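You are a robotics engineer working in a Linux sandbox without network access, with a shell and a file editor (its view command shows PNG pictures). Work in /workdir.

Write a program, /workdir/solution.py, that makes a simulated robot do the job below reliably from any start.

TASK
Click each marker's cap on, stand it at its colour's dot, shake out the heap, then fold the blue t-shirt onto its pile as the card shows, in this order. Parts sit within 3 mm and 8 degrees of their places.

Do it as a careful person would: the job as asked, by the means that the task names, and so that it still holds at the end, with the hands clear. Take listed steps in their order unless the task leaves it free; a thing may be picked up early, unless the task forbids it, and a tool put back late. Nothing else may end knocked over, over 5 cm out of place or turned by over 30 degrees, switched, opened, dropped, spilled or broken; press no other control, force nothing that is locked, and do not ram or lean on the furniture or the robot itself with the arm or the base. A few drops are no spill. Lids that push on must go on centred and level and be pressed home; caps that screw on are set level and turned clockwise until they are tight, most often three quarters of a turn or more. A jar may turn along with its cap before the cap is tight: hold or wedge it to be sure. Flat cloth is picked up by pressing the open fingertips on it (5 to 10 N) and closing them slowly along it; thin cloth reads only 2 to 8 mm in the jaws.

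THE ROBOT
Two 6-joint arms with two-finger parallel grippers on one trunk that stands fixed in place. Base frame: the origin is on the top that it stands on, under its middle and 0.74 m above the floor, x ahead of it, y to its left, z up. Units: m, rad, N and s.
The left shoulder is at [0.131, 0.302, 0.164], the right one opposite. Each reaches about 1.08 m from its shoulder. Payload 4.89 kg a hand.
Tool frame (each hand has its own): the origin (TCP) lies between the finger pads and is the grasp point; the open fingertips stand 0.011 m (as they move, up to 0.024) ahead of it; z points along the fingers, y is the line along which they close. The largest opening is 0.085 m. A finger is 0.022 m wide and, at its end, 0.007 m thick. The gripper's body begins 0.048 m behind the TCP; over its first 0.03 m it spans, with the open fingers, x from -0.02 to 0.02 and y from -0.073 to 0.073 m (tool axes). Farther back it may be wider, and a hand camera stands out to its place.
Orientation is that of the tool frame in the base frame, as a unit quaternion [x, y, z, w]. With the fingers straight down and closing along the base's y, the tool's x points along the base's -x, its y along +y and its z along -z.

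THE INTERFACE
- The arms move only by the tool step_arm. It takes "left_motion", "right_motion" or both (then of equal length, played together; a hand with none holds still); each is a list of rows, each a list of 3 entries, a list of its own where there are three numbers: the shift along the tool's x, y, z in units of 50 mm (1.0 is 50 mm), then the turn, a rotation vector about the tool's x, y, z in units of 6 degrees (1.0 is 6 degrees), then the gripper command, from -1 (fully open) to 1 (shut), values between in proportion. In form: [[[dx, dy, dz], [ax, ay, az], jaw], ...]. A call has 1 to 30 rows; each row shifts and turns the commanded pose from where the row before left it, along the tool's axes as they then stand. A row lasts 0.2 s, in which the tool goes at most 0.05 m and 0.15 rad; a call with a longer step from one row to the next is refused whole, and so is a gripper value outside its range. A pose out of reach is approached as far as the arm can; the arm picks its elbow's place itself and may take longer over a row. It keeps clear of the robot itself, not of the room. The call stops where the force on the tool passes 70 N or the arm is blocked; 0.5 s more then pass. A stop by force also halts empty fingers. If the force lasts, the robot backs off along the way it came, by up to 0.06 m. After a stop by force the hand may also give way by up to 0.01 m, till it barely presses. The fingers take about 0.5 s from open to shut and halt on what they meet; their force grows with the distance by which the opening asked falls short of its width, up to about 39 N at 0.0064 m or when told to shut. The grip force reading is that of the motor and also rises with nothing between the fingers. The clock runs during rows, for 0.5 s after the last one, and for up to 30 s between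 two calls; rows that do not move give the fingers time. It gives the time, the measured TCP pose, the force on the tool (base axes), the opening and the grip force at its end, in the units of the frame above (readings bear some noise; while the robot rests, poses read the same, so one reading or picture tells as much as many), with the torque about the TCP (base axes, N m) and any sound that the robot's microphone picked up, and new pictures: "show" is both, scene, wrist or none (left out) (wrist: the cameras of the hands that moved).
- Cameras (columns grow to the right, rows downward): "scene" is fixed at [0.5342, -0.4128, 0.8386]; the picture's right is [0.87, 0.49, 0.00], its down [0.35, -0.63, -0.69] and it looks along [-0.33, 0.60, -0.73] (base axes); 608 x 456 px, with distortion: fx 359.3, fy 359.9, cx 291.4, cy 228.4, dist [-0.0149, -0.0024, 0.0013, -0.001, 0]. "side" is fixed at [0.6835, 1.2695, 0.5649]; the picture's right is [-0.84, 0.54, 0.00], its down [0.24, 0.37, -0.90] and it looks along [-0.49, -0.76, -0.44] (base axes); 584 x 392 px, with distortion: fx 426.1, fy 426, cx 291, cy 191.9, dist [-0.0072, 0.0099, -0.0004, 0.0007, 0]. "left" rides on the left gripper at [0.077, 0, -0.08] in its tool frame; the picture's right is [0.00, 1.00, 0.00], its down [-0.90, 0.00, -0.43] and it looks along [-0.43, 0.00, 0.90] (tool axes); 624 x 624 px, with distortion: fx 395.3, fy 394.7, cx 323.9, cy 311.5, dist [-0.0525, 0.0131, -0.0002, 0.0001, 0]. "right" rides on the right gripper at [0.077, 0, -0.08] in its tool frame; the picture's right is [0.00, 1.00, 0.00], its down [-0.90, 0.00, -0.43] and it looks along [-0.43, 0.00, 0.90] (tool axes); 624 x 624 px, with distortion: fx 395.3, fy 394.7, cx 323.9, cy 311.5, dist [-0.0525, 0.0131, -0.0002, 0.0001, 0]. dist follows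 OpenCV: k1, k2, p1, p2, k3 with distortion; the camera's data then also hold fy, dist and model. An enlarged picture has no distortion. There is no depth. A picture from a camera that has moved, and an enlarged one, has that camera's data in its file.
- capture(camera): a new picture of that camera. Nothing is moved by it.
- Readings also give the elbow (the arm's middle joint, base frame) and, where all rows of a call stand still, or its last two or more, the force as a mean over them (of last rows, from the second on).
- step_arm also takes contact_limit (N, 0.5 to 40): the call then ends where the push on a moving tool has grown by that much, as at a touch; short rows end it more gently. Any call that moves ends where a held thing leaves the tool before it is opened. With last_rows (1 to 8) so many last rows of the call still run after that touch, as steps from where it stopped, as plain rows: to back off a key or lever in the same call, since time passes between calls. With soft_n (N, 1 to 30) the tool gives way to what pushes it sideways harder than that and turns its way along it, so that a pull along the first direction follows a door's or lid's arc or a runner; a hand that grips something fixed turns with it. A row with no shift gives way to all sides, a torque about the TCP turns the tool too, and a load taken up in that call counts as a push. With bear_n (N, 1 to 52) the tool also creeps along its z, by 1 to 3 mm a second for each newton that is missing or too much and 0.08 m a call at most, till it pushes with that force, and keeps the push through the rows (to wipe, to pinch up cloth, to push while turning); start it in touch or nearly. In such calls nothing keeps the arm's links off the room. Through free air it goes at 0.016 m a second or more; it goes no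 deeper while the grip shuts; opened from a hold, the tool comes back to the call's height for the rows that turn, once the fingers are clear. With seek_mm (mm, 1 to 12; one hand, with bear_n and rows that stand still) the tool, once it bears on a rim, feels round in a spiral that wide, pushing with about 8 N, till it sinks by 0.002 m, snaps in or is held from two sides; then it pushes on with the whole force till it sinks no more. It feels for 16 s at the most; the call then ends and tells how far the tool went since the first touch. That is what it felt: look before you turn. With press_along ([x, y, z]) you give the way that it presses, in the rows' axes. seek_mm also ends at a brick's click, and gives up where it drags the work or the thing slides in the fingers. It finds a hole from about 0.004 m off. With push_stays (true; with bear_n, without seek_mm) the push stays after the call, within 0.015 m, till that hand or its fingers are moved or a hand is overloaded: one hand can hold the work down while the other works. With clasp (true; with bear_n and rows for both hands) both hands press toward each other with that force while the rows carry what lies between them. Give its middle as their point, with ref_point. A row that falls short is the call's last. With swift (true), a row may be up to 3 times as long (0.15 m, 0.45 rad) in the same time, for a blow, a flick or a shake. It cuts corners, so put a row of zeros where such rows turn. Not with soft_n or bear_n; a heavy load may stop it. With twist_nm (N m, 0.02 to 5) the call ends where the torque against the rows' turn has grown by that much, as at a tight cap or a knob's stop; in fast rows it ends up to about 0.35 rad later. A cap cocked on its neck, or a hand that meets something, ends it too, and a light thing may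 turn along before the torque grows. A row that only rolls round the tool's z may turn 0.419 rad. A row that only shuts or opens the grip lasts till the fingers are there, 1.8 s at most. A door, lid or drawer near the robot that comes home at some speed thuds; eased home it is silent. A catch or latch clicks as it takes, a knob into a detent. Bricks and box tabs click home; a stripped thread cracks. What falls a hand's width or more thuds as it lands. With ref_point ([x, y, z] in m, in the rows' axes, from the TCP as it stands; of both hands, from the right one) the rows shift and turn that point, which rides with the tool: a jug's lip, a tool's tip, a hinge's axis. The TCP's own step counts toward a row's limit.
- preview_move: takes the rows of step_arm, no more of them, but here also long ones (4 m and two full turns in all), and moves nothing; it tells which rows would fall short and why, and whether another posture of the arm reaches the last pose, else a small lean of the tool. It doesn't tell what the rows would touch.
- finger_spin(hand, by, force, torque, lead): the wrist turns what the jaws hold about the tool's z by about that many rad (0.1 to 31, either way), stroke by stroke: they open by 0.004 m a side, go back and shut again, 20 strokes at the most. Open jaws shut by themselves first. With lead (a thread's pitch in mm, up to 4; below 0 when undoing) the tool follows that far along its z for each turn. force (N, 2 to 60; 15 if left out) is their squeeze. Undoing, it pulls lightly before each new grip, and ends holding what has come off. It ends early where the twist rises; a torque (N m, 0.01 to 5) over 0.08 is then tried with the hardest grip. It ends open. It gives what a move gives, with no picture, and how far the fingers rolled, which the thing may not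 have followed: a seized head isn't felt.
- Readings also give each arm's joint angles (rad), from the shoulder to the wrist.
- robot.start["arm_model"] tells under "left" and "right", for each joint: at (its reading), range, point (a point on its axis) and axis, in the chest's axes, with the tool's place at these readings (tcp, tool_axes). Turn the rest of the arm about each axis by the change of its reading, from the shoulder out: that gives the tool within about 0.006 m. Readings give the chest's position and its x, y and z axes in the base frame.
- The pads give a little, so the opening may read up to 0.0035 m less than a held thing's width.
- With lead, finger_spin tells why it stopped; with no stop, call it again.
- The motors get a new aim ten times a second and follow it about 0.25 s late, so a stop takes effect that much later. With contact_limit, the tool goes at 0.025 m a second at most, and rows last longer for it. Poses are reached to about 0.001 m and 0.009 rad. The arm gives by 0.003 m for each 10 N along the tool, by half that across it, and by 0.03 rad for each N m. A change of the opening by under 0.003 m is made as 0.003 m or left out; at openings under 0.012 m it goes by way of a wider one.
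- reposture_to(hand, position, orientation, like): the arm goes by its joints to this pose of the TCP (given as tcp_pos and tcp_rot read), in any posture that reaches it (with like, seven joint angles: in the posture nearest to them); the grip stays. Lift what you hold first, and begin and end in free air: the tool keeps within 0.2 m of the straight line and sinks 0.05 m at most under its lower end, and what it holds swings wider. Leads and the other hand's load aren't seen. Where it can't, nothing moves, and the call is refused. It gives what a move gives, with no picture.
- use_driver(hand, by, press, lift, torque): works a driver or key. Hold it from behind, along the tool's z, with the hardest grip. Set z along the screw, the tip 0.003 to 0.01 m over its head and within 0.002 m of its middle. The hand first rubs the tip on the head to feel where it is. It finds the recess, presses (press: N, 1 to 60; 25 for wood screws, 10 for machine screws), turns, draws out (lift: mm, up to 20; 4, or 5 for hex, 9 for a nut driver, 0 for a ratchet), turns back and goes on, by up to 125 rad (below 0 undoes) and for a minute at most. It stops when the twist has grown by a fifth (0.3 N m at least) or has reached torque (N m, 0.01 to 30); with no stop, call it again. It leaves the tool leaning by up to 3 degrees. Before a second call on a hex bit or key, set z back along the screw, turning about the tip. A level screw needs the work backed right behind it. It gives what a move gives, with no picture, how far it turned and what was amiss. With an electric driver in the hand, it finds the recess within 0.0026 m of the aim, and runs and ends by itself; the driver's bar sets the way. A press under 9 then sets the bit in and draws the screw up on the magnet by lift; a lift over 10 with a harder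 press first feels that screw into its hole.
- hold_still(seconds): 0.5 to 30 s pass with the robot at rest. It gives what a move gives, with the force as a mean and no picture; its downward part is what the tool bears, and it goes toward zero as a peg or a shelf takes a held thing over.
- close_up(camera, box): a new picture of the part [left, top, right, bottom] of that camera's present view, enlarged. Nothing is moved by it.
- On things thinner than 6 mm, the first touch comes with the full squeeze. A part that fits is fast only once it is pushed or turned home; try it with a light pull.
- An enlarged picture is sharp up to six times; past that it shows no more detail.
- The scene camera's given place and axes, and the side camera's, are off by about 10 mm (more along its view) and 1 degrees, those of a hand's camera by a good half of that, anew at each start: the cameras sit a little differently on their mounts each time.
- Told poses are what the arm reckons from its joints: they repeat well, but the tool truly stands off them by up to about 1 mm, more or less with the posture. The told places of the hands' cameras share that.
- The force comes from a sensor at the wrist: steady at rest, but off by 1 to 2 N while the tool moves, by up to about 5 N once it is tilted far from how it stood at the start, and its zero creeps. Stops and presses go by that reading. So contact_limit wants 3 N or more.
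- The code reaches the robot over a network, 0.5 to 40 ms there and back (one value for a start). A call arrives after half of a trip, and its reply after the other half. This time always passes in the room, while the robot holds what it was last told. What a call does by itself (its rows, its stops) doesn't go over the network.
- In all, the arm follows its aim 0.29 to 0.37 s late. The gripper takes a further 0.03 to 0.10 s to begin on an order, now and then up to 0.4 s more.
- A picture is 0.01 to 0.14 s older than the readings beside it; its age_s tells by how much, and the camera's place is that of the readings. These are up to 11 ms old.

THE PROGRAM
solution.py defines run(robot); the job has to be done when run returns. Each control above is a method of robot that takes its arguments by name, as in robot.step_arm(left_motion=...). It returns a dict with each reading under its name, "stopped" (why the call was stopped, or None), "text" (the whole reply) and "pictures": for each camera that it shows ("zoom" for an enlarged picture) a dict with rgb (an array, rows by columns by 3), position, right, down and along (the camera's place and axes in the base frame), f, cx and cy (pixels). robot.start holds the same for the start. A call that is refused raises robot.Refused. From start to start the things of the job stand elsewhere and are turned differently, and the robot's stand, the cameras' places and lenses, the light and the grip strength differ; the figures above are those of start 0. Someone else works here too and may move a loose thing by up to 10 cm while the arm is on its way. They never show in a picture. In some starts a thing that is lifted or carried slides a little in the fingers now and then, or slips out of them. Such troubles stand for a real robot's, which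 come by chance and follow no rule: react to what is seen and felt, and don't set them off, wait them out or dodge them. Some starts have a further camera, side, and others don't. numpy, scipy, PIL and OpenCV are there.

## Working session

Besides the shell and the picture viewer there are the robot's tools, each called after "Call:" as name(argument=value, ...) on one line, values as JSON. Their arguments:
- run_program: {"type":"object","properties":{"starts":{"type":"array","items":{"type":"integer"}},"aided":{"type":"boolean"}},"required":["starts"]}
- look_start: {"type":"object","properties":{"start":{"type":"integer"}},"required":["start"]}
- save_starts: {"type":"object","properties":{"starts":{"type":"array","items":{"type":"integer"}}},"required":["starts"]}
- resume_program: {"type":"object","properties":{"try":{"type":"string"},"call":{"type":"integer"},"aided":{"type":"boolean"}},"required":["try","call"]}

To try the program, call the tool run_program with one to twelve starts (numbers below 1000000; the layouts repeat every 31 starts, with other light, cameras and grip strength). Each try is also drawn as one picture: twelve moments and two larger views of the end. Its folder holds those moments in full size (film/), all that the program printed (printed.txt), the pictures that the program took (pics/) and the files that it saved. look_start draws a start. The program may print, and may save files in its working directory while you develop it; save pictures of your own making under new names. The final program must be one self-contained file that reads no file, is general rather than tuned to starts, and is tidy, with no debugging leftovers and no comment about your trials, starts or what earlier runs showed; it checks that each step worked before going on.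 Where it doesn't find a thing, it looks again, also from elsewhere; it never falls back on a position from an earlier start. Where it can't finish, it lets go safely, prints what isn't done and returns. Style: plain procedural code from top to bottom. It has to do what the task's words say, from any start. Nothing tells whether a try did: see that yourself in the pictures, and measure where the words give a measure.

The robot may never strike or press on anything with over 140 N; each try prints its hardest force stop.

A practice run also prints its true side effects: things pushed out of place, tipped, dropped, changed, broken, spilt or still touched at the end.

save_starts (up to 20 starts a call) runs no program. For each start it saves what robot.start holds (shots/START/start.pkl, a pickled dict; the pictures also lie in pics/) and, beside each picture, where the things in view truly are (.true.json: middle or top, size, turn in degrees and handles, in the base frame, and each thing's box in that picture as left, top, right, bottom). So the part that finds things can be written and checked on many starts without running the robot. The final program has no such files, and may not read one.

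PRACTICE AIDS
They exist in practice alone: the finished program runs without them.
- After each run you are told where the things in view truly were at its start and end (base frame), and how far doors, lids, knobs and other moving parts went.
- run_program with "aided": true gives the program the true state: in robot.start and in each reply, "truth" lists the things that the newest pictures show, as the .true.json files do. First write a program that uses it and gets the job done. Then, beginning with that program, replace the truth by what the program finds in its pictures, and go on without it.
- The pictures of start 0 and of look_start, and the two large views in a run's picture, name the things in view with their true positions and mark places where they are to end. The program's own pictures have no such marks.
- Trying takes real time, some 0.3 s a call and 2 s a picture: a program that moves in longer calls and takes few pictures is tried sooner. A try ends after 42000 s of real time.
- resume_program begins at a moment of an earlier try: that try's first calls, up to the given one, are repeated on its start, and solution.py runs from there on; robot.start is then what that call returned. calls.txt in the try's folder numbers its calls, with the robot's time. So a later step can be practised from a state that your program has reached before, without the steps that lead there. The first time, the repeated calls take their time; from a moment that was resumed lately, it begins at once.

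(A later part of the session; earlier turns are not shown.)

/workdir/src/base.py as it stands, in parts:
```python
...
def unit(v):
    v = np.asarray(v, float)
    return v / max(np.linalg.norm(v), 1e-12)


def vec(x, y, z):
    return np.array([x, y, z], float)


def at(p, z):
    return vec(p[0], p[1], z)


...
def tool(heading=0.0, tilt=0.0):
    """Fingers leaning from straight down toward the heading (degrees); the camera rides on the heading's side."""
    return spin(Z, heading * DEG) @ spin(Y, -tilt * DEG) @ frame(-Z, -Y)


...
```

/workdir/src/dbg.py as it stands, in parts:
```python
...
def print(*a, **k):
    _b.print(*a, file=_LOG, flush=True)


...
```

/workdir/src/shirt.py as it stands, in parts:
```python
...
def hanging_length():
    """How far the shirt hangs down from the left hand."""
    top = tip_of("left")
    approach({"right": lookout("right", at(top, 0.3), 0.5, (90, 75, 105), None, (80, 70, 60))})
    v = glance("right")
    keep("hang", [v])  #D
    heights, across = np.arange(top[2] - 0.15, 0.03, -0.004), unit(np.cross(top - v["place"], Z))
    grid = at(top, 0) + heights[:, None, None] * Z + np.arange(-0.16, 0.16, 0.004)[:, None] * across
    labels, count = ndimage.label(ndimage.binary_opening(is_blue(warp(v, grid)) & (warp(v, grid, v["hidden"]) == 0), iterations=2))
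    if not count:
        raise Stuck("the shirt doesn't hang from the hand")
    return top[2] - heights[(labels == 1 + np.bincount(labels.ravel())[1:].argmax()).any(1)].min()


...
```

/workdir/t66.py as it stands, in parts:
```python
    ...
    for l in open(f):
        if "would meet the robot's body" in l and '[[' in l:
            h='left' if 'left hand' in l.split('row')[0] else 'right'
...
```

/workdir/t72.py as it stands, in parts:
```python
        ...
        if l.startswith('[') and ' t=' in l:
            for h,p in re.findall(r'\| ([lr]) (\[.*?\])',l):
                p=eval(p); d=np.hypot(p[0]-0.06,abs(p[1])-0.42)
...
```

```bash
cd /workdir && cat > t73.py <<'E'
from tsee import *
import re
def show(tag,p,R):
    d=lambda q: np.hypot(q[0]-0.06,abs(q[1])-0.42)
    to=unit(at(vec(0.06,0.42*np.sign(p[1]),0)-p,0))
    print(tag.ljust(22),p,'toward foot in tool',R.T@to,np.array([d(p-s*R[:,2]) for s in (-0.02,0,0.02,0.04,0.08)]))
for f in sorted(glob.glob('runs/0[67]*/log.txt')):
    for l in open(f):
        if "would meet the robot's body" in l and '[[' in l:
            h='left' if 'left hand' in l.split('row')[0] else 'right'
            q=eval(l[l.rindex('[['):])[h=='right']; p=np.array(q[:3])
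            if np.hypot(p[0]-0.06,abs(p[1])-0.42)<0.16: show('X '+f[5:-8],p,Rot.from_quat(q[3:]).as_matrix()); print('        ',l[:230])
        if l.startswith('[pinch'):
            for h,p in re.findall(r'\| ([lr]) (\[.*?\])',l):
                p=np.array(eval(p))
                if np.hypot(p[0]-0.06,abs(p[1])-0.42)<0.135 and p[2]<0.2:
                    a,b=map(float,re.search(h+r'\[\s*(\S+)\s+(\S+?)\]',l).groups()); show('ok '+f[5:-8],p,tool(a,b))
E
python t73.py
```

```text
ok 066_start4          [0.175 0.365 0.027] toward foot in tool [0.705 0.08  0.705] [0.113 0.127 0.142 0.156 0.184]
ok 066_start9          [0.172 0.358 0.027] toward foot in tool [ 0.734 -0.53   0.424] [0.12  0.128 0.137 0.145 0.163]
X 068_start20          [0.138 0.319 0.071] toward foot in tool [-0.86   0.42   0.291] [0.122 0.128 0.133 0.139 0.152]
            ## step_arm right hand out of reach, approached as far as the arm can: row 3 (row 3: the arm would meet the robot's body; short by 0.005 m and 0.052 rad) [[0.006, 0.626, 0.064, 0.885, -0.245, 0.388, 0.076], [0.138, 0.319, 0.071
X 068_start20          [0.139 0.319 0.074] toward foot in tool [-0.86   0.405  0.311] [0.122 0.128 0.135 0.141 0.154]
            ## step_arm right hand out of reach, approached as far as the arm can: row 2 (row 2: the arm would meet the robot's body; short by 0.005 m and 0.052 rad) [[0.009, 0.624, 0.067, 0.886, -0.247, 0.385, 0.077], [0.139, 0.319, 0.074
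ok 069_start8          [0.174 0.349 0.028] toward foot in tool [ 0.561 -0.756  0.337] [0.128 0.134 0.141 0.149 0.164]
ok 070_start25         [0.044 0.552 0.023] toward foot in tool [0.509 0.277 0.815] [0.117 0.133 0.149 0.166 0.199]
X 072_start25          [ 0.154 -0.343  0.032] toward foot in tool [-0.819 -0.327  0.472] [0.112 0.122 0.131 0.141 0.16 ]
            ## step_arm right hand out of reach, approached as far as the arm can: row 1 (row 1: the arm would meet the robot's body; short by 0.004 m and 0.0 rad) [[0.357, 0.58, 0.09, 0.258, 0.966, 0.001, -0.003], [0.154, -0.343, 0.032, 0
X 073_start25          [ 0.155 -0.339  0.037] toward foot in tool [-0.779 -0.311  0.545] [0.114 0.125 0.136 0.147 0.169]
            ## step_arm right hand out of reach, approached as far as the arm can: row 2 (row 2: the arm would meet the robot's body; short by 0.008 m and 0.0 rad) [[0.357, 0.58, 0.089, 0.259, 0.966, 0.001, 0.001], [0.155, -0.339, 0.037, 0
X 073_start25          [ 0.156 -0.338  0.039] toward foot in tool [-0.78  -0.309  0.543] [0.115 0.126 0.137 0.148 0.17 ]
            ## step_arm right hand out of reach, approached as far as the arm can: row 1 (row 1: the arm would meet the robot's body; short by 0.029 m and 0.0 rad) [[0.357, 0.58, 0.089, 0.259, 0.966, 0.001, 0.001], [0.156, -0.338, 0.039, 0
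ok 073_start4          [0.169 0.346 0.028] toward foot in tool [ 0.792 -0.404  0.457] [0.123 0.132 0.141 0.15  0.169]
ok 073_start4          [0.17  0.362 0.029] toward foot in tool [ 0.756 -0.488  0.436] [0.116 0.124 0.133 0.142 0.16 ]
X 077_start68          [0.046 0.556 0.117] toward foot in tool [0.454 0.541 0.708] [0.123 0.137 0.151 0.166 0.197]
            ## step_arm left hand out of reach, approached as far as the arm can: row 5 (row 5: the arm would meet the robot's body; short by 0.003 m and 0.0 rad) [[0.046, 0.556, 0.117, 0.79, -0.381, 0.434, 0.207], [0.156, 0.225, 0.138, 0.
ok 077_start68         [0.045 0.552 0.023] toward foot in tool [0.517 0.217 0.828] [0.116 0.133 0.149 0.166 0.2  ]
ok 077_start68         [0.045 0.552 0.023] toward foot in tool [0.517 0.217 0.828] [0.116 0.133 0.149 0.166 0.2  ]
ok 077_start68         [0.045 0.552 0.023] toward foot in tool [0.517 0.217 0.828] [0.116 0.133 0.149 0.166 0.2  ]
ok 077_start68         [0.039 0.545 0.023] toward foot in tool [0.508 0.164 0.846] [0.11  0.127 0.144 0.161 0.195]
ok 077_start68         [0.039 0.545 0.023] toward foot in tool [0.508 0.164 0.846] [0.11  0.127 0.144 0.161 0.195]
ok 077_start68         [0.039 0.545 0.023] toward foot in tool [0.508 0.164 0.846] [0.11  0.127 0.144 0.161 0.195]
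X 077_start78          [0.038 0.542 0.032] toward foot in tool [0.504 0.321 0.802] [0.108 0.124 0.14  0.156 0.189]
            ## step_arm left hand out of reach, approached as far as the arm can: row 4 (row 4: the arm would meet the robot's body; short by 0.021 m and 0.0 rad) [[0.038, 0.542, 0.032, 0.754, -0.444, 0.416, 0.246], [0.169, 0.301, 0.056, 0
X 077_start78          [0.038 0.542 0.032] toward foot in tool [0.504 0.321 0.802] [0.108 0.124 0.14  0.156 0.189]
            ## step_arm left hand out of reach, approached as far as the arm can: row 4 (row 4: the arm would meet the robot's body; short by 0.025 m and 0.0 rad) [[0.038, 0.542, 0.032, 0.754, -0.444, 0.416, 0.246], [0.169, 0.301, 0.08, 0.
ok 078_start102        [0.173 0.357 0.026] toward foot in tool [0.674 0.244 0.698] [0.115 0.129 0.143 0.157 0.186]
ok 078_start81         [0.175 0.368 0.027] toward foot in tool [ 0.421 -0.795  0.436] [0.118 0.126 0.135 0.145 0.167]
```

```bash
cd /workdir && ls src && wc -l src/*.py && cat dev.sh && cat src/shirt.py
```

```text
b1.py
b2.py
base.py
c1.py
cam.py
cloth.py
cloth_v1.py
cloth_v2.py
cloth_v3.py
cloth_v4.py
cloth_v5.py
cloth_v6.py
cloth_v7.py
cloth_v8.py
cloth_v9.py
dbg.py
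e1.py
e2.py
e3.py
e4.py
e5.py
e6.py
e7.py
e8.py
e9.py
f1.py
f2.py
f3.py
fold.py
fold_v1.py
g1.py
g2.py
g3.py
g4.py
g5.py
g6.py
g7.py
h1.py
kin.py
kin_old.py
kin_v1.py
kin_v2.py
kin_v3.py
m1.py
main.py
markers.py
markers_v1.py
markers_v2.py
markers_v3.py
q1.py
rods.py
rods_v1.py
rods_v2.py
see.py
see_v1.py
see_v2.py
see_v3.py
shirt.py
shirt_v1.py
shirt_v2.py
shirt_v3.py
shirt_v4.py
shirt_v5.py
shirt_v6.py
x1.py
x2.py
x3.py
x4.py
x5.py
y1.py
y2.py
y3.py
z1.py
z2.py
z3.py
    14 src/b1.py
    30 src/b2.py
   155 src/base.py
    64 src/c1.py
   110 src/cam.py
   186 src/cloth.py
   149 src/cloth_v1.py
   123 src/cloth_v2.py
   146 src/cloth_v3.py
   148 src/cloth_v4.py
   156 src/cloth_v5.py
   156 src/cloth_v6.py
   166 src/cloth_v7.py
   166 src/cloth_v8.py
   184 src/cloth_v9.py
   184 src/dbg.py
    33 src/e1.py
    24 src/e2.py
    51 src/e3.py
    37 src/e4.py
    31 src/e5.py
    45 src/e6.py
    89 src/e7.py
    51 src/e8.py
    64 src/e9.py
    71 src/f1.py
    34 src/f2.py
    34 src/f3.py
   151 src/fold.py
   159 src/fold_v1.py
    88 src/g1.py
    91 src/g2.py
    55 src/g3.py
    14 src/g4.py
    52 src/g5.py
    84 src/g6.py
    65 src/g7.py
   117 src/h1.py
   185 src/kin.py
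    67 src/kin_old.py
   125 src/kin_v1.py
   166 src/kin_v2.py
   182 src/kin_v3.py
    13 src/m1.py
    35 src/main.py
   500 src/markers.py
   296 src/markers_v1.py
   460 src/markers_v2.py
   484 src/markers_v3.py
    20 src/q1.py
   102 src/rods.py
    96 src/rods_v1.py
    96 src/rods_v2.py
   155 src/see.py
   138 src/see_v1.py
   139 src/see_v2.py
   142 src/see_v3.py
   449 src/shirt.py
   284 src/shirt_v1.py
   302 src/shirt_v2.py
   328 src/shirt_v3.py
   396 src/shirt_v4.py
   405 src/shirt_v5.py
   435 src/shirt_v6.py
    20 src/x1.py
    18 src/x2.py
    52 src/x3.py
    48 src/x4.py
   134 src/x5.py
    17 src/y1.py
    17 src/y2.py
    39 src/y3.py
    92 src/z1.py
    52 src/z2.py
    35 src/z3.py
 10101 total
./mk.sh base.py kin.py cam.py dbg.py rods.py markers.py cloth.py see.py shirt.py ${1:-main.py}


NECK, GRIP_LINE, ABOUT_AHEAD = 0.476, 0.398, range(75, 130, 5)
PILE, PILE_HALF = vec(0.35, 0.081, 0.05), np.array([0.122, 0.1075])


def inspect(z=0.003):
    """The shirt on the table, seen by both hands' cameras; None if it isn't there."""
    approach({"left": lookout("left", vec(0.31, 0.53, 0) + S["shift"], 0.62, (270, 300, 240, 330), rest()), "right": (*rest(), OPEN)})
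    views = [glance("left")]
    approach({"left": ASIDE, "right": lookout("right", vec(0.31, 0.38, 0) + S["shift"], 0.48, (100, 120, 80, 140), ASIDE)})
    views.append(glance("right"))
    keep(S.get("tag", "table"), views)  #D
    return cloth_map(views, z)


def pile_view(z, distance, heading, tilt):
    middle = at(PILE + S["shift"] + S["pile moved"], z)
    approach({"left": ASIDE, "right": lookout("right", middle, distance, heading + np.array([0, 20, -20, 40]), ASIDE, (tilt, tilt + 10, tilt + 25))})
    return glance("right", False)


def inspect_pile(z):
    """The pile, and what lies on it, from straight above."""
    views = [pile_view(PILE[2], 0.40, 120, 15)]
    keep("pile" if z > 0.05 else "bare", views)  #D
    m = cloth_map(views, z, (-np.inf, boxes()[0, 1, 1] + 0.03))
    if m is None:
        raise Stuck("the pile isn't found")
    return m


def find_pile():
    """The pile's middle, the way in which its collars point and where its print lies."""
    m = inspect_pile(0.047)
    (x, y), _, angle = cv2.minAreaRect((m["points"] * 1000).astype(np.float32))
    S["pile"], S["print"] = vec(x / 1000, y / 1000, (135 + (angle + 45) % 90) * DEG), find_print(m)
    S["pile moved"] = at(S["pile"] - PILE - S["shift"], 0)
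    print("pile", S["pile moved"], S["pile"][2] / DEG, _, in_shirt(S["pile"], S["print"]))  #D


def pile_top():
    """A grid of points on the top of the pile, in rows from its folds to its collars."""
    views = [pile_view(0.06, 0.33, heading, tilt) for heading, tilt in [(105, 25), (135, 8), (180, 25)]]
    keep("stereo", views)  #D
    grid = on_shirt(S["pile"], *np.mgrid[-0.10:0.10:0.001, -0.08:0.08:0.001])
    return grid + relief(views, grid)[..., None] * Z


def ways(lie):
    """The directions up the shirt and to its right."""
    return flat(lie[2]), flat(lie[2] - math.pi / 2)


def on_table(spot):
    return np.minimum(spot, at(S["table"][1] - 0.012, 0))


def edge_at(m, point, way, depth=0.007):
    """The spot so deep inside the shirt's outline on a line through the point, on the side to which the way leads."""
    points = at(point, 0) + np.arange(-0.06, 0.06, 0.001)[:, None] * way
    inside = np.flatnonzero(read(m, "outside", points) < 0)
    return points[inside.max(initial=0)] - depth * way


def corner_at(m, point, way, within):
    """The point of the shirt near this one that lies farthest along a way."""
    near = m["points"][np.linalg.norm(m["points"] - point[:2], axis=1) < within]
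    if not len(near):
        raise Stuck("the shirt's corner isn't where it should be")
    return at(near[(near @ way[:2]).argmax()], 0)


def end_hold(m, end):
    """A spot just inside this end of the shirt, and the way out from it."""
    out = unit(end - at(m["points"][np.linalg.norm(m["points"] - end[:2], axis=1) < 0.035].mean(0), 0) + 1e-4 * X)
    return on_table(end - 0.008 * out), out


def hem_hold(m, lie, side):
    up, out = ways(lie)[0], side * ways(lie)[1]
    return on_table(edge_at(m, corner_at(m, on_shirt(lie, 0, 0.17 * side), out - up, 0.1) + 0.016 * up, out))


def cuff_hold(m, lie, side, u):
    """A spot on the cuff, so far up the shirt, and the way out from it."""
    out = on_shirt((0, 0, lie[2]), -0.575, 0.818 * side)
    return on_table(edge_at(m, on_shirt(lie, u, side * (0.21 + 0.7 * (u - 0.268))), out)), out


def sleeve_hold(m, lie, side):
    """A spot on the sleeve's upper edge, from which the opposite hem corner hangs lowest, and the way out from it."""
    out = on_shirt((0, 0, lie[2]), 0.84, 0.54 * side)
    return on_table(edge_at(m, on_shirt(lie, 0.385, 0.2 * side), out, 0.01)), out


def clear_of_shoulder(spots):
    """The shift along the table that brings these spots out from under the left shoulder."""
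    return max(0.0, *(0.3 - spot[0] for spot in spots)) * X + 0.05 * Z


def hanging_length():
    """How far the shirt hangs down from the left hand."""
    top = tip_of("left")
    approach({"right": lookout("right", at(top, 0.3), 0.5, (90, 75, 105), None, (80, 70, 60))})
    v = glance("right")
    keep("hang", [v])  #D
    heights, across = np.arange(top[2] - 0.15, 0.03, -0.004), unit(np.cross(top - v["place"], Z))
    grid = at(top, 0) + heights[:, None, None] * Z + np.arange(-0.16, 0.16, 0.004)[:, None] * across
    labels, count = ndimage.label(ndimage.binary_opening(is_blue(warp(v, grid)) & (warp(v, grid, v["hidden"]) == 0), iterations=2))
    if not count:
        raise Stuck("the shirt doesn't hang from the hand")
    return top[2] - heights[(labels == 1 + np.bincount(labels.ravel())[1:].argmax()).any(1)].min()


def over_the_edge(span, z):
    edge, y = S["table"][1, 0], max(0.24, 0.26 + S["shift"][1])
    return {"right": vec(edge + 0.04, y, z), "left": vec(edge + 0.02, y + span, z)}


def shake_out(spot, out):
    """Shakes the shirt from this spot, takes its lowest corner with the right hand, shakes it between both and draws it onto the table."""
    edge, dy = S["table"][1, 0], max(S["shift"][1], 0)
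    tail, way = vec(edge - 0.125, 0.30 + dy, 0), flat(110 * DEG)
    free = spot + (clear_of_shoulder([spot]) if spot[1] < 0.65 else 0.05 * Z)
    approach({"right": (*rest(), OPEN)})
    follow(pinch({"left": [spot, free, at(free, 0.3), at((free + tail) / 2 + 0.07 * X, 0.6), at(tail + 0.07 * way, 0.66)]}, {"left": out}, 0.03))
    S["lifted"] = True
    for _ in range(2):
        shake(["left"], 0.10, 3)
        length = hanging_length()
        if length > 0.42:
            break
    drawn = min(0.40, length - 0.05)
    follow(plan({"left": [at(tail, length + 0.02), at(tail + 0.10 * way, length - 0.06), at(tail + drawn * way, length + 0.07 - drawn)]}))
    approach({"right": lookout("right", tail + 0.08 * way, 0.35, (90, 110, 70))})
    views = [glance("right")]
    keep("tail", views)  #D
    m = cloth_map(views, 0.005)
    if m is None:
        raise Stuck("the shirt's lower end isn't seen")
    spot, out = end_hold(m, corner_at(m, vec(1.35, tail[1], 0), -way, 1))
    span = 0.087 + 0.69 * np.linalg.norm((tip_of("left") - spot)[:2]) + 0.9 * tip_of("left")[2]
    slack = over_the_edge(span - 0.04, 0.37)
    pinch({"right": [spot, at(spot, 0.22), slack["right"]]}, {"right": out})
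    follow(plan({h: [at(tip_of(h), max(0.22, tip_of(h)[2] + 0.05)), slack[h]] for h in HANDS}))
    if follow(plan({h: [p] for h, p in over_the_edge(span, 0.37).items()}), step=0.004, contact_limit=3)["stopped"]:
        span = np.linalg.norm(tip_of("left") - tip_of("right")) - 0.015
        follow(plan({h: [p] for h, p in over_the_edge(span, 0.37).items()}))
    print("length", length, "span", span, force("left"), force("right"))  #D
    shake(HANDS, 0.09, 2)
    end = vec(edge - 0.18 + 0.27 * dy, 0.29 + 0.8 * dy, 0)
    rights = [over_the_edge(span, 0.14)["right"], at(end + 0.10 * X, 0.07), at(end, 0.012)]
    follow(plan({"right": rights, "left": [r + span * flat(angle * DEG) for r, angle in zip(rights, (93, 113, 134 + 45 * dy))]}))
    release(0.03, HANDS)


def from_rim(lie):
    """How far the spread shirt's hem keeps from the board's rim."""
    return on_shirt(lie, 0, np.array([-0.17, 0.17]))[:, 1].min() - boxes()[0, 1, 1]


def best_lie():
    """Where the spread shirt fits best between the board, the left arm's foot and the table's edges."""
    edge = outline([1, -1])[0]

    def space(lie):
        points = on_shirt(lie, *edge.T)
        x, y = S["table"][1] - points[:, :2].max(0)
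        foot = np.hypot(points[:, 0] - ARM_BASE[0], points[:, 1] + ARM_BASE[1]).min() - 0.075
        return min(foot, (x + 0.035) / 2, (y + 0.07) / 3, (from_rim(lie) - 0.005) / 2, 0.015) - 0.01 * lie[1]

    return max((vec(S["table"][1, 0] - 0.008 - 0.17 * math.sin(angle * DEG), y, angle * DEG) for angle in range(92, 108, 2) for y in np.arange(0.24, 0.42, 0.01)), key=space)


def spread(m, lie, side):
    """Lifts the shirt by the hem corner and the sleeve of this side, shakes it and draws it flat over the table's front edge.
    Taken by its outer side, the shirt is turned over."""
    goal = best_lie()
    up, out = ways(goal)
    (cuff, off_cuff), hem = cuff_hold(m, lie, side, 0.345), hem_hold(m, lie, side)
    front, end, armpit = over_the_edge(0, 0.37)["right"] + 0.025 * Y, on_shirt(goal, 0.014, -0.16), on_shirt(lie, *HALF_SHIRT[2] * [1, side])
    span, angle = min(np.linalg.norm(hem - armpit) + np.linalg.norm(cuff - armpit), 0.373), goal[2] / DEG
    free = {h: spot + clear_of_shoulder([(hem + cuff) / 2]) for h, spot in [("right", hem), ("left", cuff)]}
    tracks = {h: [spot, free[h], at(free[h] + 0.03 * X, 0.22)] for h, spot in [("right", hem), ("left", cuff)]}
    for point, along, slope, down in [(front, 93, 90, 0), (at(front, 0.14), 95, 90, 0), (at(end + 0.33 * out + 0.025 * Y, 0.10), angle, 60, 0),
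                                      (at(end + 0.2 * out + 0.015 * Y, 0.06), angle, 25, 0), (at(end + 0.06 * out, 0.035), angle, 8, 0.55), (at(end, 0.007), angle, 0, 1)]:
        ahead = (0.11 * down - 0.02) * (math.sin(slope * DEG) * Z - math.cos(slope * DEG) * out)
        tracks["right"].append(np.r_[point, along - lie[2] / DEG])
        tracks["left"].append(np.r_[point + (span - 0.012 * down) * unit(0.35 * flat(along * DEG) + ahead), along - lie[2] / DEG + 35 * (side + down)])
    tracks = {h: stroked(track, -0.03 * out) for h, track in tracks.items()}
    legs = pinch(tracks, {"right": side * ways(lie)[1], "left": off_cuff})
    follow(legs[:3])
    shake(HANDS, 0.09, 2)
    lay(legs[3:], 0.048)


def smooth(m, lie):
    """Draws hem corners and shoulders that lie short of their places outward, which takes the pleats out, and draws the shirt off the board's rim."""
    (up, right), near = ways(lie), from_rim(lie)
    away = (0.03 - near) * (near < 0.012)
    for side in (1, -1):
        hem, seam, shoulder = np.maximum(read(m, "outside", on_shirt(lie, [0, 0.03, 0.455], np.array([0.14, 0.17, 0.115]) * side)), 0)
        shifts = {"right": seam * side * right + (away - hem) * up, "left": (away + 1.1 * shoulder) * up}
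        ends = {"right": on_table(on_shirt(lie, 0.022 + away - min(near, 0), 0.01 + 0.128 * side)), "left": on_table(on_shirt(lie, 0.425 + away, 0.115 * side))}
        if max(hem, seam, shoulder, away) > 0.008:
            slide({h: (ends[h] - shifts[h], shifts[h], side * right) for h in HANDS})


def find_heap():
    """A spot by which to lift the shirt from the shelf beside the table, and the way out from it."""
    looks = [(vec(x, 0.95, -0.04) + S["shift"], heading) for x, heading in [(0.02, 200), (0.2, 160), (-0.1, 240)]]
    for _ in range(5):
        target, heading = looks.pop(0)
        approach({"left": lookout("left", target, 0.38, (heading, heading + 30, heading - 30), rest()), "right": (*rest(), OPEN)})
        views = [glance("left")]
        keep("heap", views)  #D
        m = cloth_map(views, -0.03, (S["table"][1, 1], np.inf))
        if m and np.linalg.norm(m["points"].mean(0) - target[:2]) < 0.06:
            out = flat(S["dice"].uniform(188, 197) * DEG)
            return at(edge_at(m, at(m["points"].mean(0), 0) + 0.09 * out, out, 0.008), -0.04), out
        looks.insert(0 if m else len(looks), (at(m["points"].mean(0), -0.04) if m else target, heading))
    raise Stuck("the shirt isn't found")


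def any_hold(m, heading):
    """A spot by which to lift the shirt, and the way out from it: its end toward the heading if it lies on the table,
    else its fold on the pile, else the heap's edge."""
    points = m["points"] if m else np.zeros((0, 2))
    clear = np.linalg.norm(points - ARM_BASE[:2] * [1, -1], axis=1) > 0.24
    free = points[clear & (points[:, 1] > boxes()[0, 1, 1] + 0.035) & (points < S["table"][1] - 0.01).all(1)]
    if len(free) * CELL ** 2 > 0.003:
        return end_hold(m, at(free[(free @ flat(S["dice"].normal(heading, 15) * DEG)[:2]).argmax()], 0))
    if S.get("lifted"):
        top = pile_top().reshape(-1, 3)
        covered = top[top[:, 2] > PILE[2] + 0.005]
        if len(covered) > 0.12 * len(top):
            corner = covered[(covered @ flat(S["pile"][2] - S["dice"].normal(135, 20) * DEG)).argmax()]
            return at(corner, PILE[2] + 0.008), -ways(S["pile"])[0]
    return find_heap()


def crease(u):
    """How far from the middle the sides are folded; the hem's end is narrower, so that it stays hidden under the chest."""
    return 0.089 + 0.03 * u


def fold_side(m, lie, side):
    """Folds this side of the shirt, with its sleeve, onto the back; the inner side comes first. Gives the new map and lie."""
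    up, out = ways(lie)[0], side * ways(lie)[1]
    (cuff, off_cuff), tracks = cuff_hold(m, lie, side, 0.33), {}
    for hand, spot, half, turn, pull, stroke in [("right", hem_hold(m, lie, side), crease(0) - 0.002, 0, -0.001, -out),
                                                 ("left", cuff, crease(0.33) + 0.003, 70 * side, 0.013, off_cuff - 2 * (off_cuff @ out) * out)]:
        flap = side * in_shirt(lie, spot)[1] - half
        arc = [np.r_[spot - across * flap * out + pull * up + (0.007 * across + high * flap) * Z, turn * across / 2] for across, high in [(1, 0.85), (2, 0)]]
        tracks[hand] = [spot] + stroked(arc, 0.03 * stroke)
    legs = pinch(tracks, {"right": out, "left": off_cuff})
    if not attempt(lay, legs, 0.025):
        release(0.03, HANDS)
    S["tag"] = "one" if side < 0 else "strip"  #D
    m = inspect(0.005)
    if m is None:
        raise Stuck("the shirt isn't on the table")
    u, w = outline([1, -1])[0].T
    lie, misses = refine(m, lie, np.c_[u, np.clip(w, -crease(u) - 0.003, crease(u) + 0.003 + (side < 0))])
    print("check", side, lie, f"{agreement(misses, 0.008):.2f} {agreement(misses, 0.015):.2f} {np.nanmin(misses):.3f} {np.nanmax(misses):.3f}")  #D
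    if agreement(misses, 0.015) < 0.75 + 0.05 * side or np.nanmin(misses) < -0.02:
        raise Stuck("a side's fold isn't straight")
    return m, lie


def look_at_collar(lie):
    """Where the middle of the strip is at the level of its neck, as seen by the hands that hold up its hem."""
    views = sorted((glance(h, False) for h in HANDS), key=lambda v: abs(in_shirt(lie, v["place"])[1]))
    keep("dragged", views)  #D
    m = cloth_map(views, 0.005, (boxes()[0, 1, 1] + 0.005, np.inf))
    seen, miss = find_collar(m, lie) if m else (lie, 1)
    print("collar", in_shirt(lie, on_shirt(seen, NECK, 0)), seen[2] / DEG, miss, TRUTH[0] and in_shirt(lie, TRUTH[0]["neck"]))  #D
    if miss > 0.004:
        raise Stuck("the collar isn't seen")
    lie = np.r_[on_shirt((*on_shirt(seen, NECK, 0)[:2], lie[2]), -NECK, 0)[:2], lie[2]]
    sides = [in_shirt(lie, edge_at(m, on_shirt(lie, 0.425, s * crease(0.425)), s * ways(lie)[1], 0))[1] for s in (-1, 1)]
    print("sides", sides)  #D
    return on_shirt(lie, NECK, np.mean(sides) * (abs(np.ptp(sides) / 2 - crease(0.425)) < 0.012))


def fold_hem(m, lie):
    """Draws the strip by its hem corners till its upper half lies across the pile, where both hands reach it, and folds the hem up to the collar.
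    It halts on the way to look at the collar against the table. Gives the shirt's lie."""
    (up, out), pile, sides = ways(lie), S["pile"], {"right": -1, "left": 1}
    closing = {h: unit(s * out - up) for h, s in sides.items()}
    spots = {h: corner_at(m, on_shirt(lie, 0, s * crease(0)), closing[h], 0.06) - 0.012 * closing[h] for h, s in sides.items()}
    skew, across = (spots["left"] - spots["right"]) @ up / 2, {h: in_shirt(lie, spot)[1] for h, spot in spots.items()}

    def lie_at(neck, angle):
        return np.r_[(neck - NECK * flat(angle))[:2], angle]

    def tracks(now, turned, steps):
        return {h: [np.r_[on_shirt(now, u + s * skew * math.cos(2 * yaw * DEG), across[h], z), turned - s * (yaw - steps[0][2])] for u, z, yaw in steps]
                for h, s in sides.items()}

    halt, top = lie_at(on_shirt(pile, 0, 0.235), pile[2] - 88 * DEG), [(0.14, 0.205, 18), (0.27, 0.235, 45)]
    first = tracks(halt, (halt[2] - lie[2]) / DEG, [(0.35, 0.115, 0), (0.035, 0.12, 0), *top, (0.27, 0.075, 90), (0.27, 0.15, 90), (0.27, 0.075, 90)])
    follow(pinch({h: [spot, at(spot - 0.02 * up, 0.07)] + first[h] for h, spot in spots.items()}, closing, 0.03, 4)[:5], 0.035)
    neck, hem = look_at_collar(halt), on_shirt(halt, 0.035, 0)
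    way, reach = unit(neck - hem), (np.linalg.norm(neck - hem) + 0.447) / 2
    drawn = lie_at(neck - way * (in_shirt(pile, neck)[1] - 0.073) / (way @ ways(pile)[1]), math.atan2(way[1], way[0]))
    if abs(in_shirt(pile, on_shirt(drawn, NECK, 0))[0]) > 0.035:
        raise Stuck("the shirt would miss the pile")
    back = tracks(halt, 0, [*top[::-1], (0.035, 0.12, 0)])
    over = tracks(drawn, (drawn[2] - halt[2]) / DEG, [top[1], *top, (0.37, 0.15, 80), (GRIP_LINE + 0.015, 0.075, 90)])
    farther = np.r_[on_shirt(drawn, NECK - reach, 0) - hem, 0]
    lay(plan({h: stroked(back[h][1:] + [back[h][-1] + farther] + over[h][1:], 0.016 * (ways(drawn)[0] + s * ways(drawn)[1])) for h, s in sides.items()}), 0.03)
    inspect_pile(0.062)  #D
    print("neck off", TRUTH[0] and np.array(in_shirt(drawn, TRUTH[0]["neck"])) - [NECK, 0], drawn[2] / DEG, reach, skew, across)  #D
    return drawn


def turn_onto_pile(lie):
    """Lifts the folded shirt by hem and shoulders together, turns it and lays it face up on the pile, its collar over the others."""
    up, pile, tracks = ways(lie)[0], S["pile"], {}
    turn = (pile[2] - math.pi - lie[2]) / DEG
    for hand, w in (("left", 0.076), ("right", -0.076)):
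        spot = on_shirt(lie, GRIP_LINE + 0.042, -w, PILE[2] + 0.001)
        turning = np.r_[on_shirt(pile, -0.07, -0.05, 0.30) + w * flat(lie[2] + (90 + turn / 2) * DEG), turn / 2]
        laying = [np.r_[on_shirt(pile, u, w, PILE[2] + z), turn] for u, z in V["lay"]]
        tracks[hand] = [spot, at(spot - 0.11 * up, 0.17), at(spot - 0.16 * up, 0.29), turning] + stroked(laying, 0.08 * ways(pile)[0] + 0.004 * Z)
    FILM.update(HANDS)  #D
    legs = pinch(tracks, {h: up for h in HANDS}, 0.084, 8)
    follow(legs[:4], 0.035)
    truth("hang")  #D
    lay(legs[4:], 0.025, 0.044)
    FILM.clear()  #D


def pat_down(spot):
    """Presses a bulge on the pile flat."""
    hover, down = plan({"right": [spot + 0.05 * Z, at(spot, PILE[2] + 0.006)]}, {"right": ways(S["pile"])[0]})
    approach({"right": (*hover[0]["right"], 0.025)})
    press(down[-1], 0.025, 8)
    release(0.025, ["right"])


def check_pile():
    """Pats bulges down, and makes sure that the shirt covers the pile squarely and smoothly, with its print and collar on top."""
    m = inspect_pile(0.062)
    shown, beyond = find_print(m), (np.abs(in_shirt(S["pile"], m["points"])).max(1) - PILE_HALF).max()
    u, w = in_shirt(S["pile"], m["points"])  #D
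    print("on pile", np.array([u.min(), u.max(), w.min(), w.max()]), shown is not None and shown - S["print"])  #D
    oblique()  #D
    if shown is None or np.abs(shown - S["print"] - 0.015 * ways(S["pile"])[0][:2]).max() > 0.022 or beyond > 0.02:
        raise Stuck("the shirt doesn't lie face up and square on the pile")
    for pats in (3, 2, 1, 0):
        top = pile_top()
        heights, level = top[..., 2], np.median(top[..., 2])
        print("heights", level, heights.max(), np.unravel_index(heights.argmax(), heights.shape), "low", np.percentile(heights[:-25], 3), "collar", heights[-20:, 50:-50].mean())  #D
        if heights.max() - level < 0.0135 or not pats:
            break
        pat_down(top[heights == heights.max()][0])
    inspect_pile(0.062)  #D
    if np.percentile(heights[:-25], 3) < PILE[2] or heights.max() - level > 0.02 or heights[-20:, 50:-50].mean() > level:
        raise Stuck("the shirt doesn't lie smoothly on the pile")


def put_shirt_down():
    """Drapes a shirt that is still in hand on the free part of the table."""
    hand = next((h for h in HANDS if S["jaw"][h] == 1 and opening(h) > LAYER / 2 and tip_of(h)[2] > 0.07), None)
    release(0.03, [h for h in HANDS if h != hand])
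    if hand:
        middle = vec(S["table"][1, 0] - 0.15, 0.33 + 0.7 * max(S["shift"][1], 0), 0)
        end = middle + (0.3 if hand == "left" else 0.03) * flat(105 * DEG)
        attempt(approach, {"right": (*rest(), OPEN)} if hand == "left" else {"left": ASIDE})
        for z in (0.58, 0.48, 0.38, 0.25):
            if attempt(lambda: go(*sum(plan({hand: [at(tip_of(hand), max(tip_of(hand)[2], z - 0.15)), at(middle, z), at(end, 0.06)]}), []))):
                return
        travel(hand, at(middle, 0.2), pose(hand)[1])


def flatness(m):
    """The shirt's lie, the share of its outline that is where it belongs if it lies spread face down, and the widest miss."""
    edge, out = outline([1, -1])
    lie, misses = match(m, edge, out, ABOUT_AHEAD)
    misses = misses[~np.isnan(misses) & (on_shirt(lie, *edge.T)[:, :2] < S["table"][1] + 0.015).all(1)]
    face_down = find_print(m) is None and abs(lie[2] / DEG - 100) < 15
    return lie, face_down * (np.abs(misses) < 0.01).sum() / max(len(misses), 100), misses.max(initial=0)


def lately(done, *steps):
    """The last of the steps that were done, as far back as they were of these kinds."""
    return list(itertools.takewhile(lambda step: step in steps, done[::-1]))


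def next_steps(m, done):
    """The steps that would bring the shirt on, the best first, from how it lies and from what was done; each comes with what it has to know."""
    if m:
        lie, share, widest = flatness(m)
        print("open", lie, best_lie(), f"{share:.2f} print {9.0 * (find_print(m) is not None)}", *[f"| {s} {l[2] / DEG:.0f} {max(e, 0):.2f}" for s in (1, -1) for e, l in [find_side(m, s, ABOUT_AHEAD)]], f"rim {from_rim(lie):.3f}")  #D
        if share > max(0.85, 0.91 - 0.01 * done.count(spread)) and from_rim(lie) > 0.012 and lately(done, fold, smooth).count(fold) < 2:
            yield fold, m, lie
        if share > 0.58 + 0.15 * len(lately(done, smooth)) and widest < 0.07:
            yield smooth, m, lie
        for side in (1, -1) * (lately(done, spread, smooth, fold).count(spread) < 5):
            clear, lie = find_side(m, side, ABOUT_AHEAD)
            if clear > 0 and 77 < lie[2] / DEG < 116:
                yield spread, m, lie, side
        clear, lie, side = max(((*find_side(m, side, range(0, 360, 5)), side) for side in (1, -1)), key=lambda found: found[0])
        print("any", side, lie, clear)  #D
        if clear > 0.1:
            yield shake_out, *sleeve_hold(m, lie, side)


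def fold(m, lie):
    for side in (-1, 1):
        m, lie = fold_side(m, lie, side)
    neck, miss = find_collar(m, lie)
    if miss < 0.0028 and abs(in_shirt(lie, on_shirt(neck, NECK, 0))[1]) > 0.018:
        raise Stuck("the collar isn't in the middle")
    find_pile()
    turn_onto_pile(fold_hem(m, lie))
    check_pile()


def fold_shirt():
    """Shakes the heap out, spreads the shirt and folds it; after each step it looks at what the shirt needs next.
    A step that has left the shirt as it was isn't tried again."""
    find_pile()
    m, done, in_vain, began = None, [], [], S["last"]["time"]
    while len(in_vain) < 12:
        try:
            before, m = m, inspect() if in_vain else None
            if bool(m) != bool(before) or m and (m["body"] ^ before["body"]).sum() * CELL ** 2 > 0.0015:
                in_vain = []
            untried = (found for found in next_steps(m, done) if found[0] not in in_vain)
            step, *facts = next(untried, None) or (shake_out, *any_hold(m, 295 if done[-1:] == [shake_out] else 50))
            if S["last"]["time"] > began + V["time"] + V["more"] * (step is not shake_out):
                break
            done, in_vain = done + [step], in_vain + [step]
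            S["tag"] = {shake_out: "diag", spread: "flat", smooth: "flatter", fold: "x"}[step]  #D
            step(*facts)
            if step is fold:
                return
        except Stuck as trouble:
            print(f"Setback: {trouble}.")
            failed(trouble)  #D
            S["tag"] = "stuck"  #D
            in_vain.append(None)
            attempt(put_shirt_down)
            attempt(release, 0.04, HANDS)
    raise Stuck("the shirt isn't folded")
```

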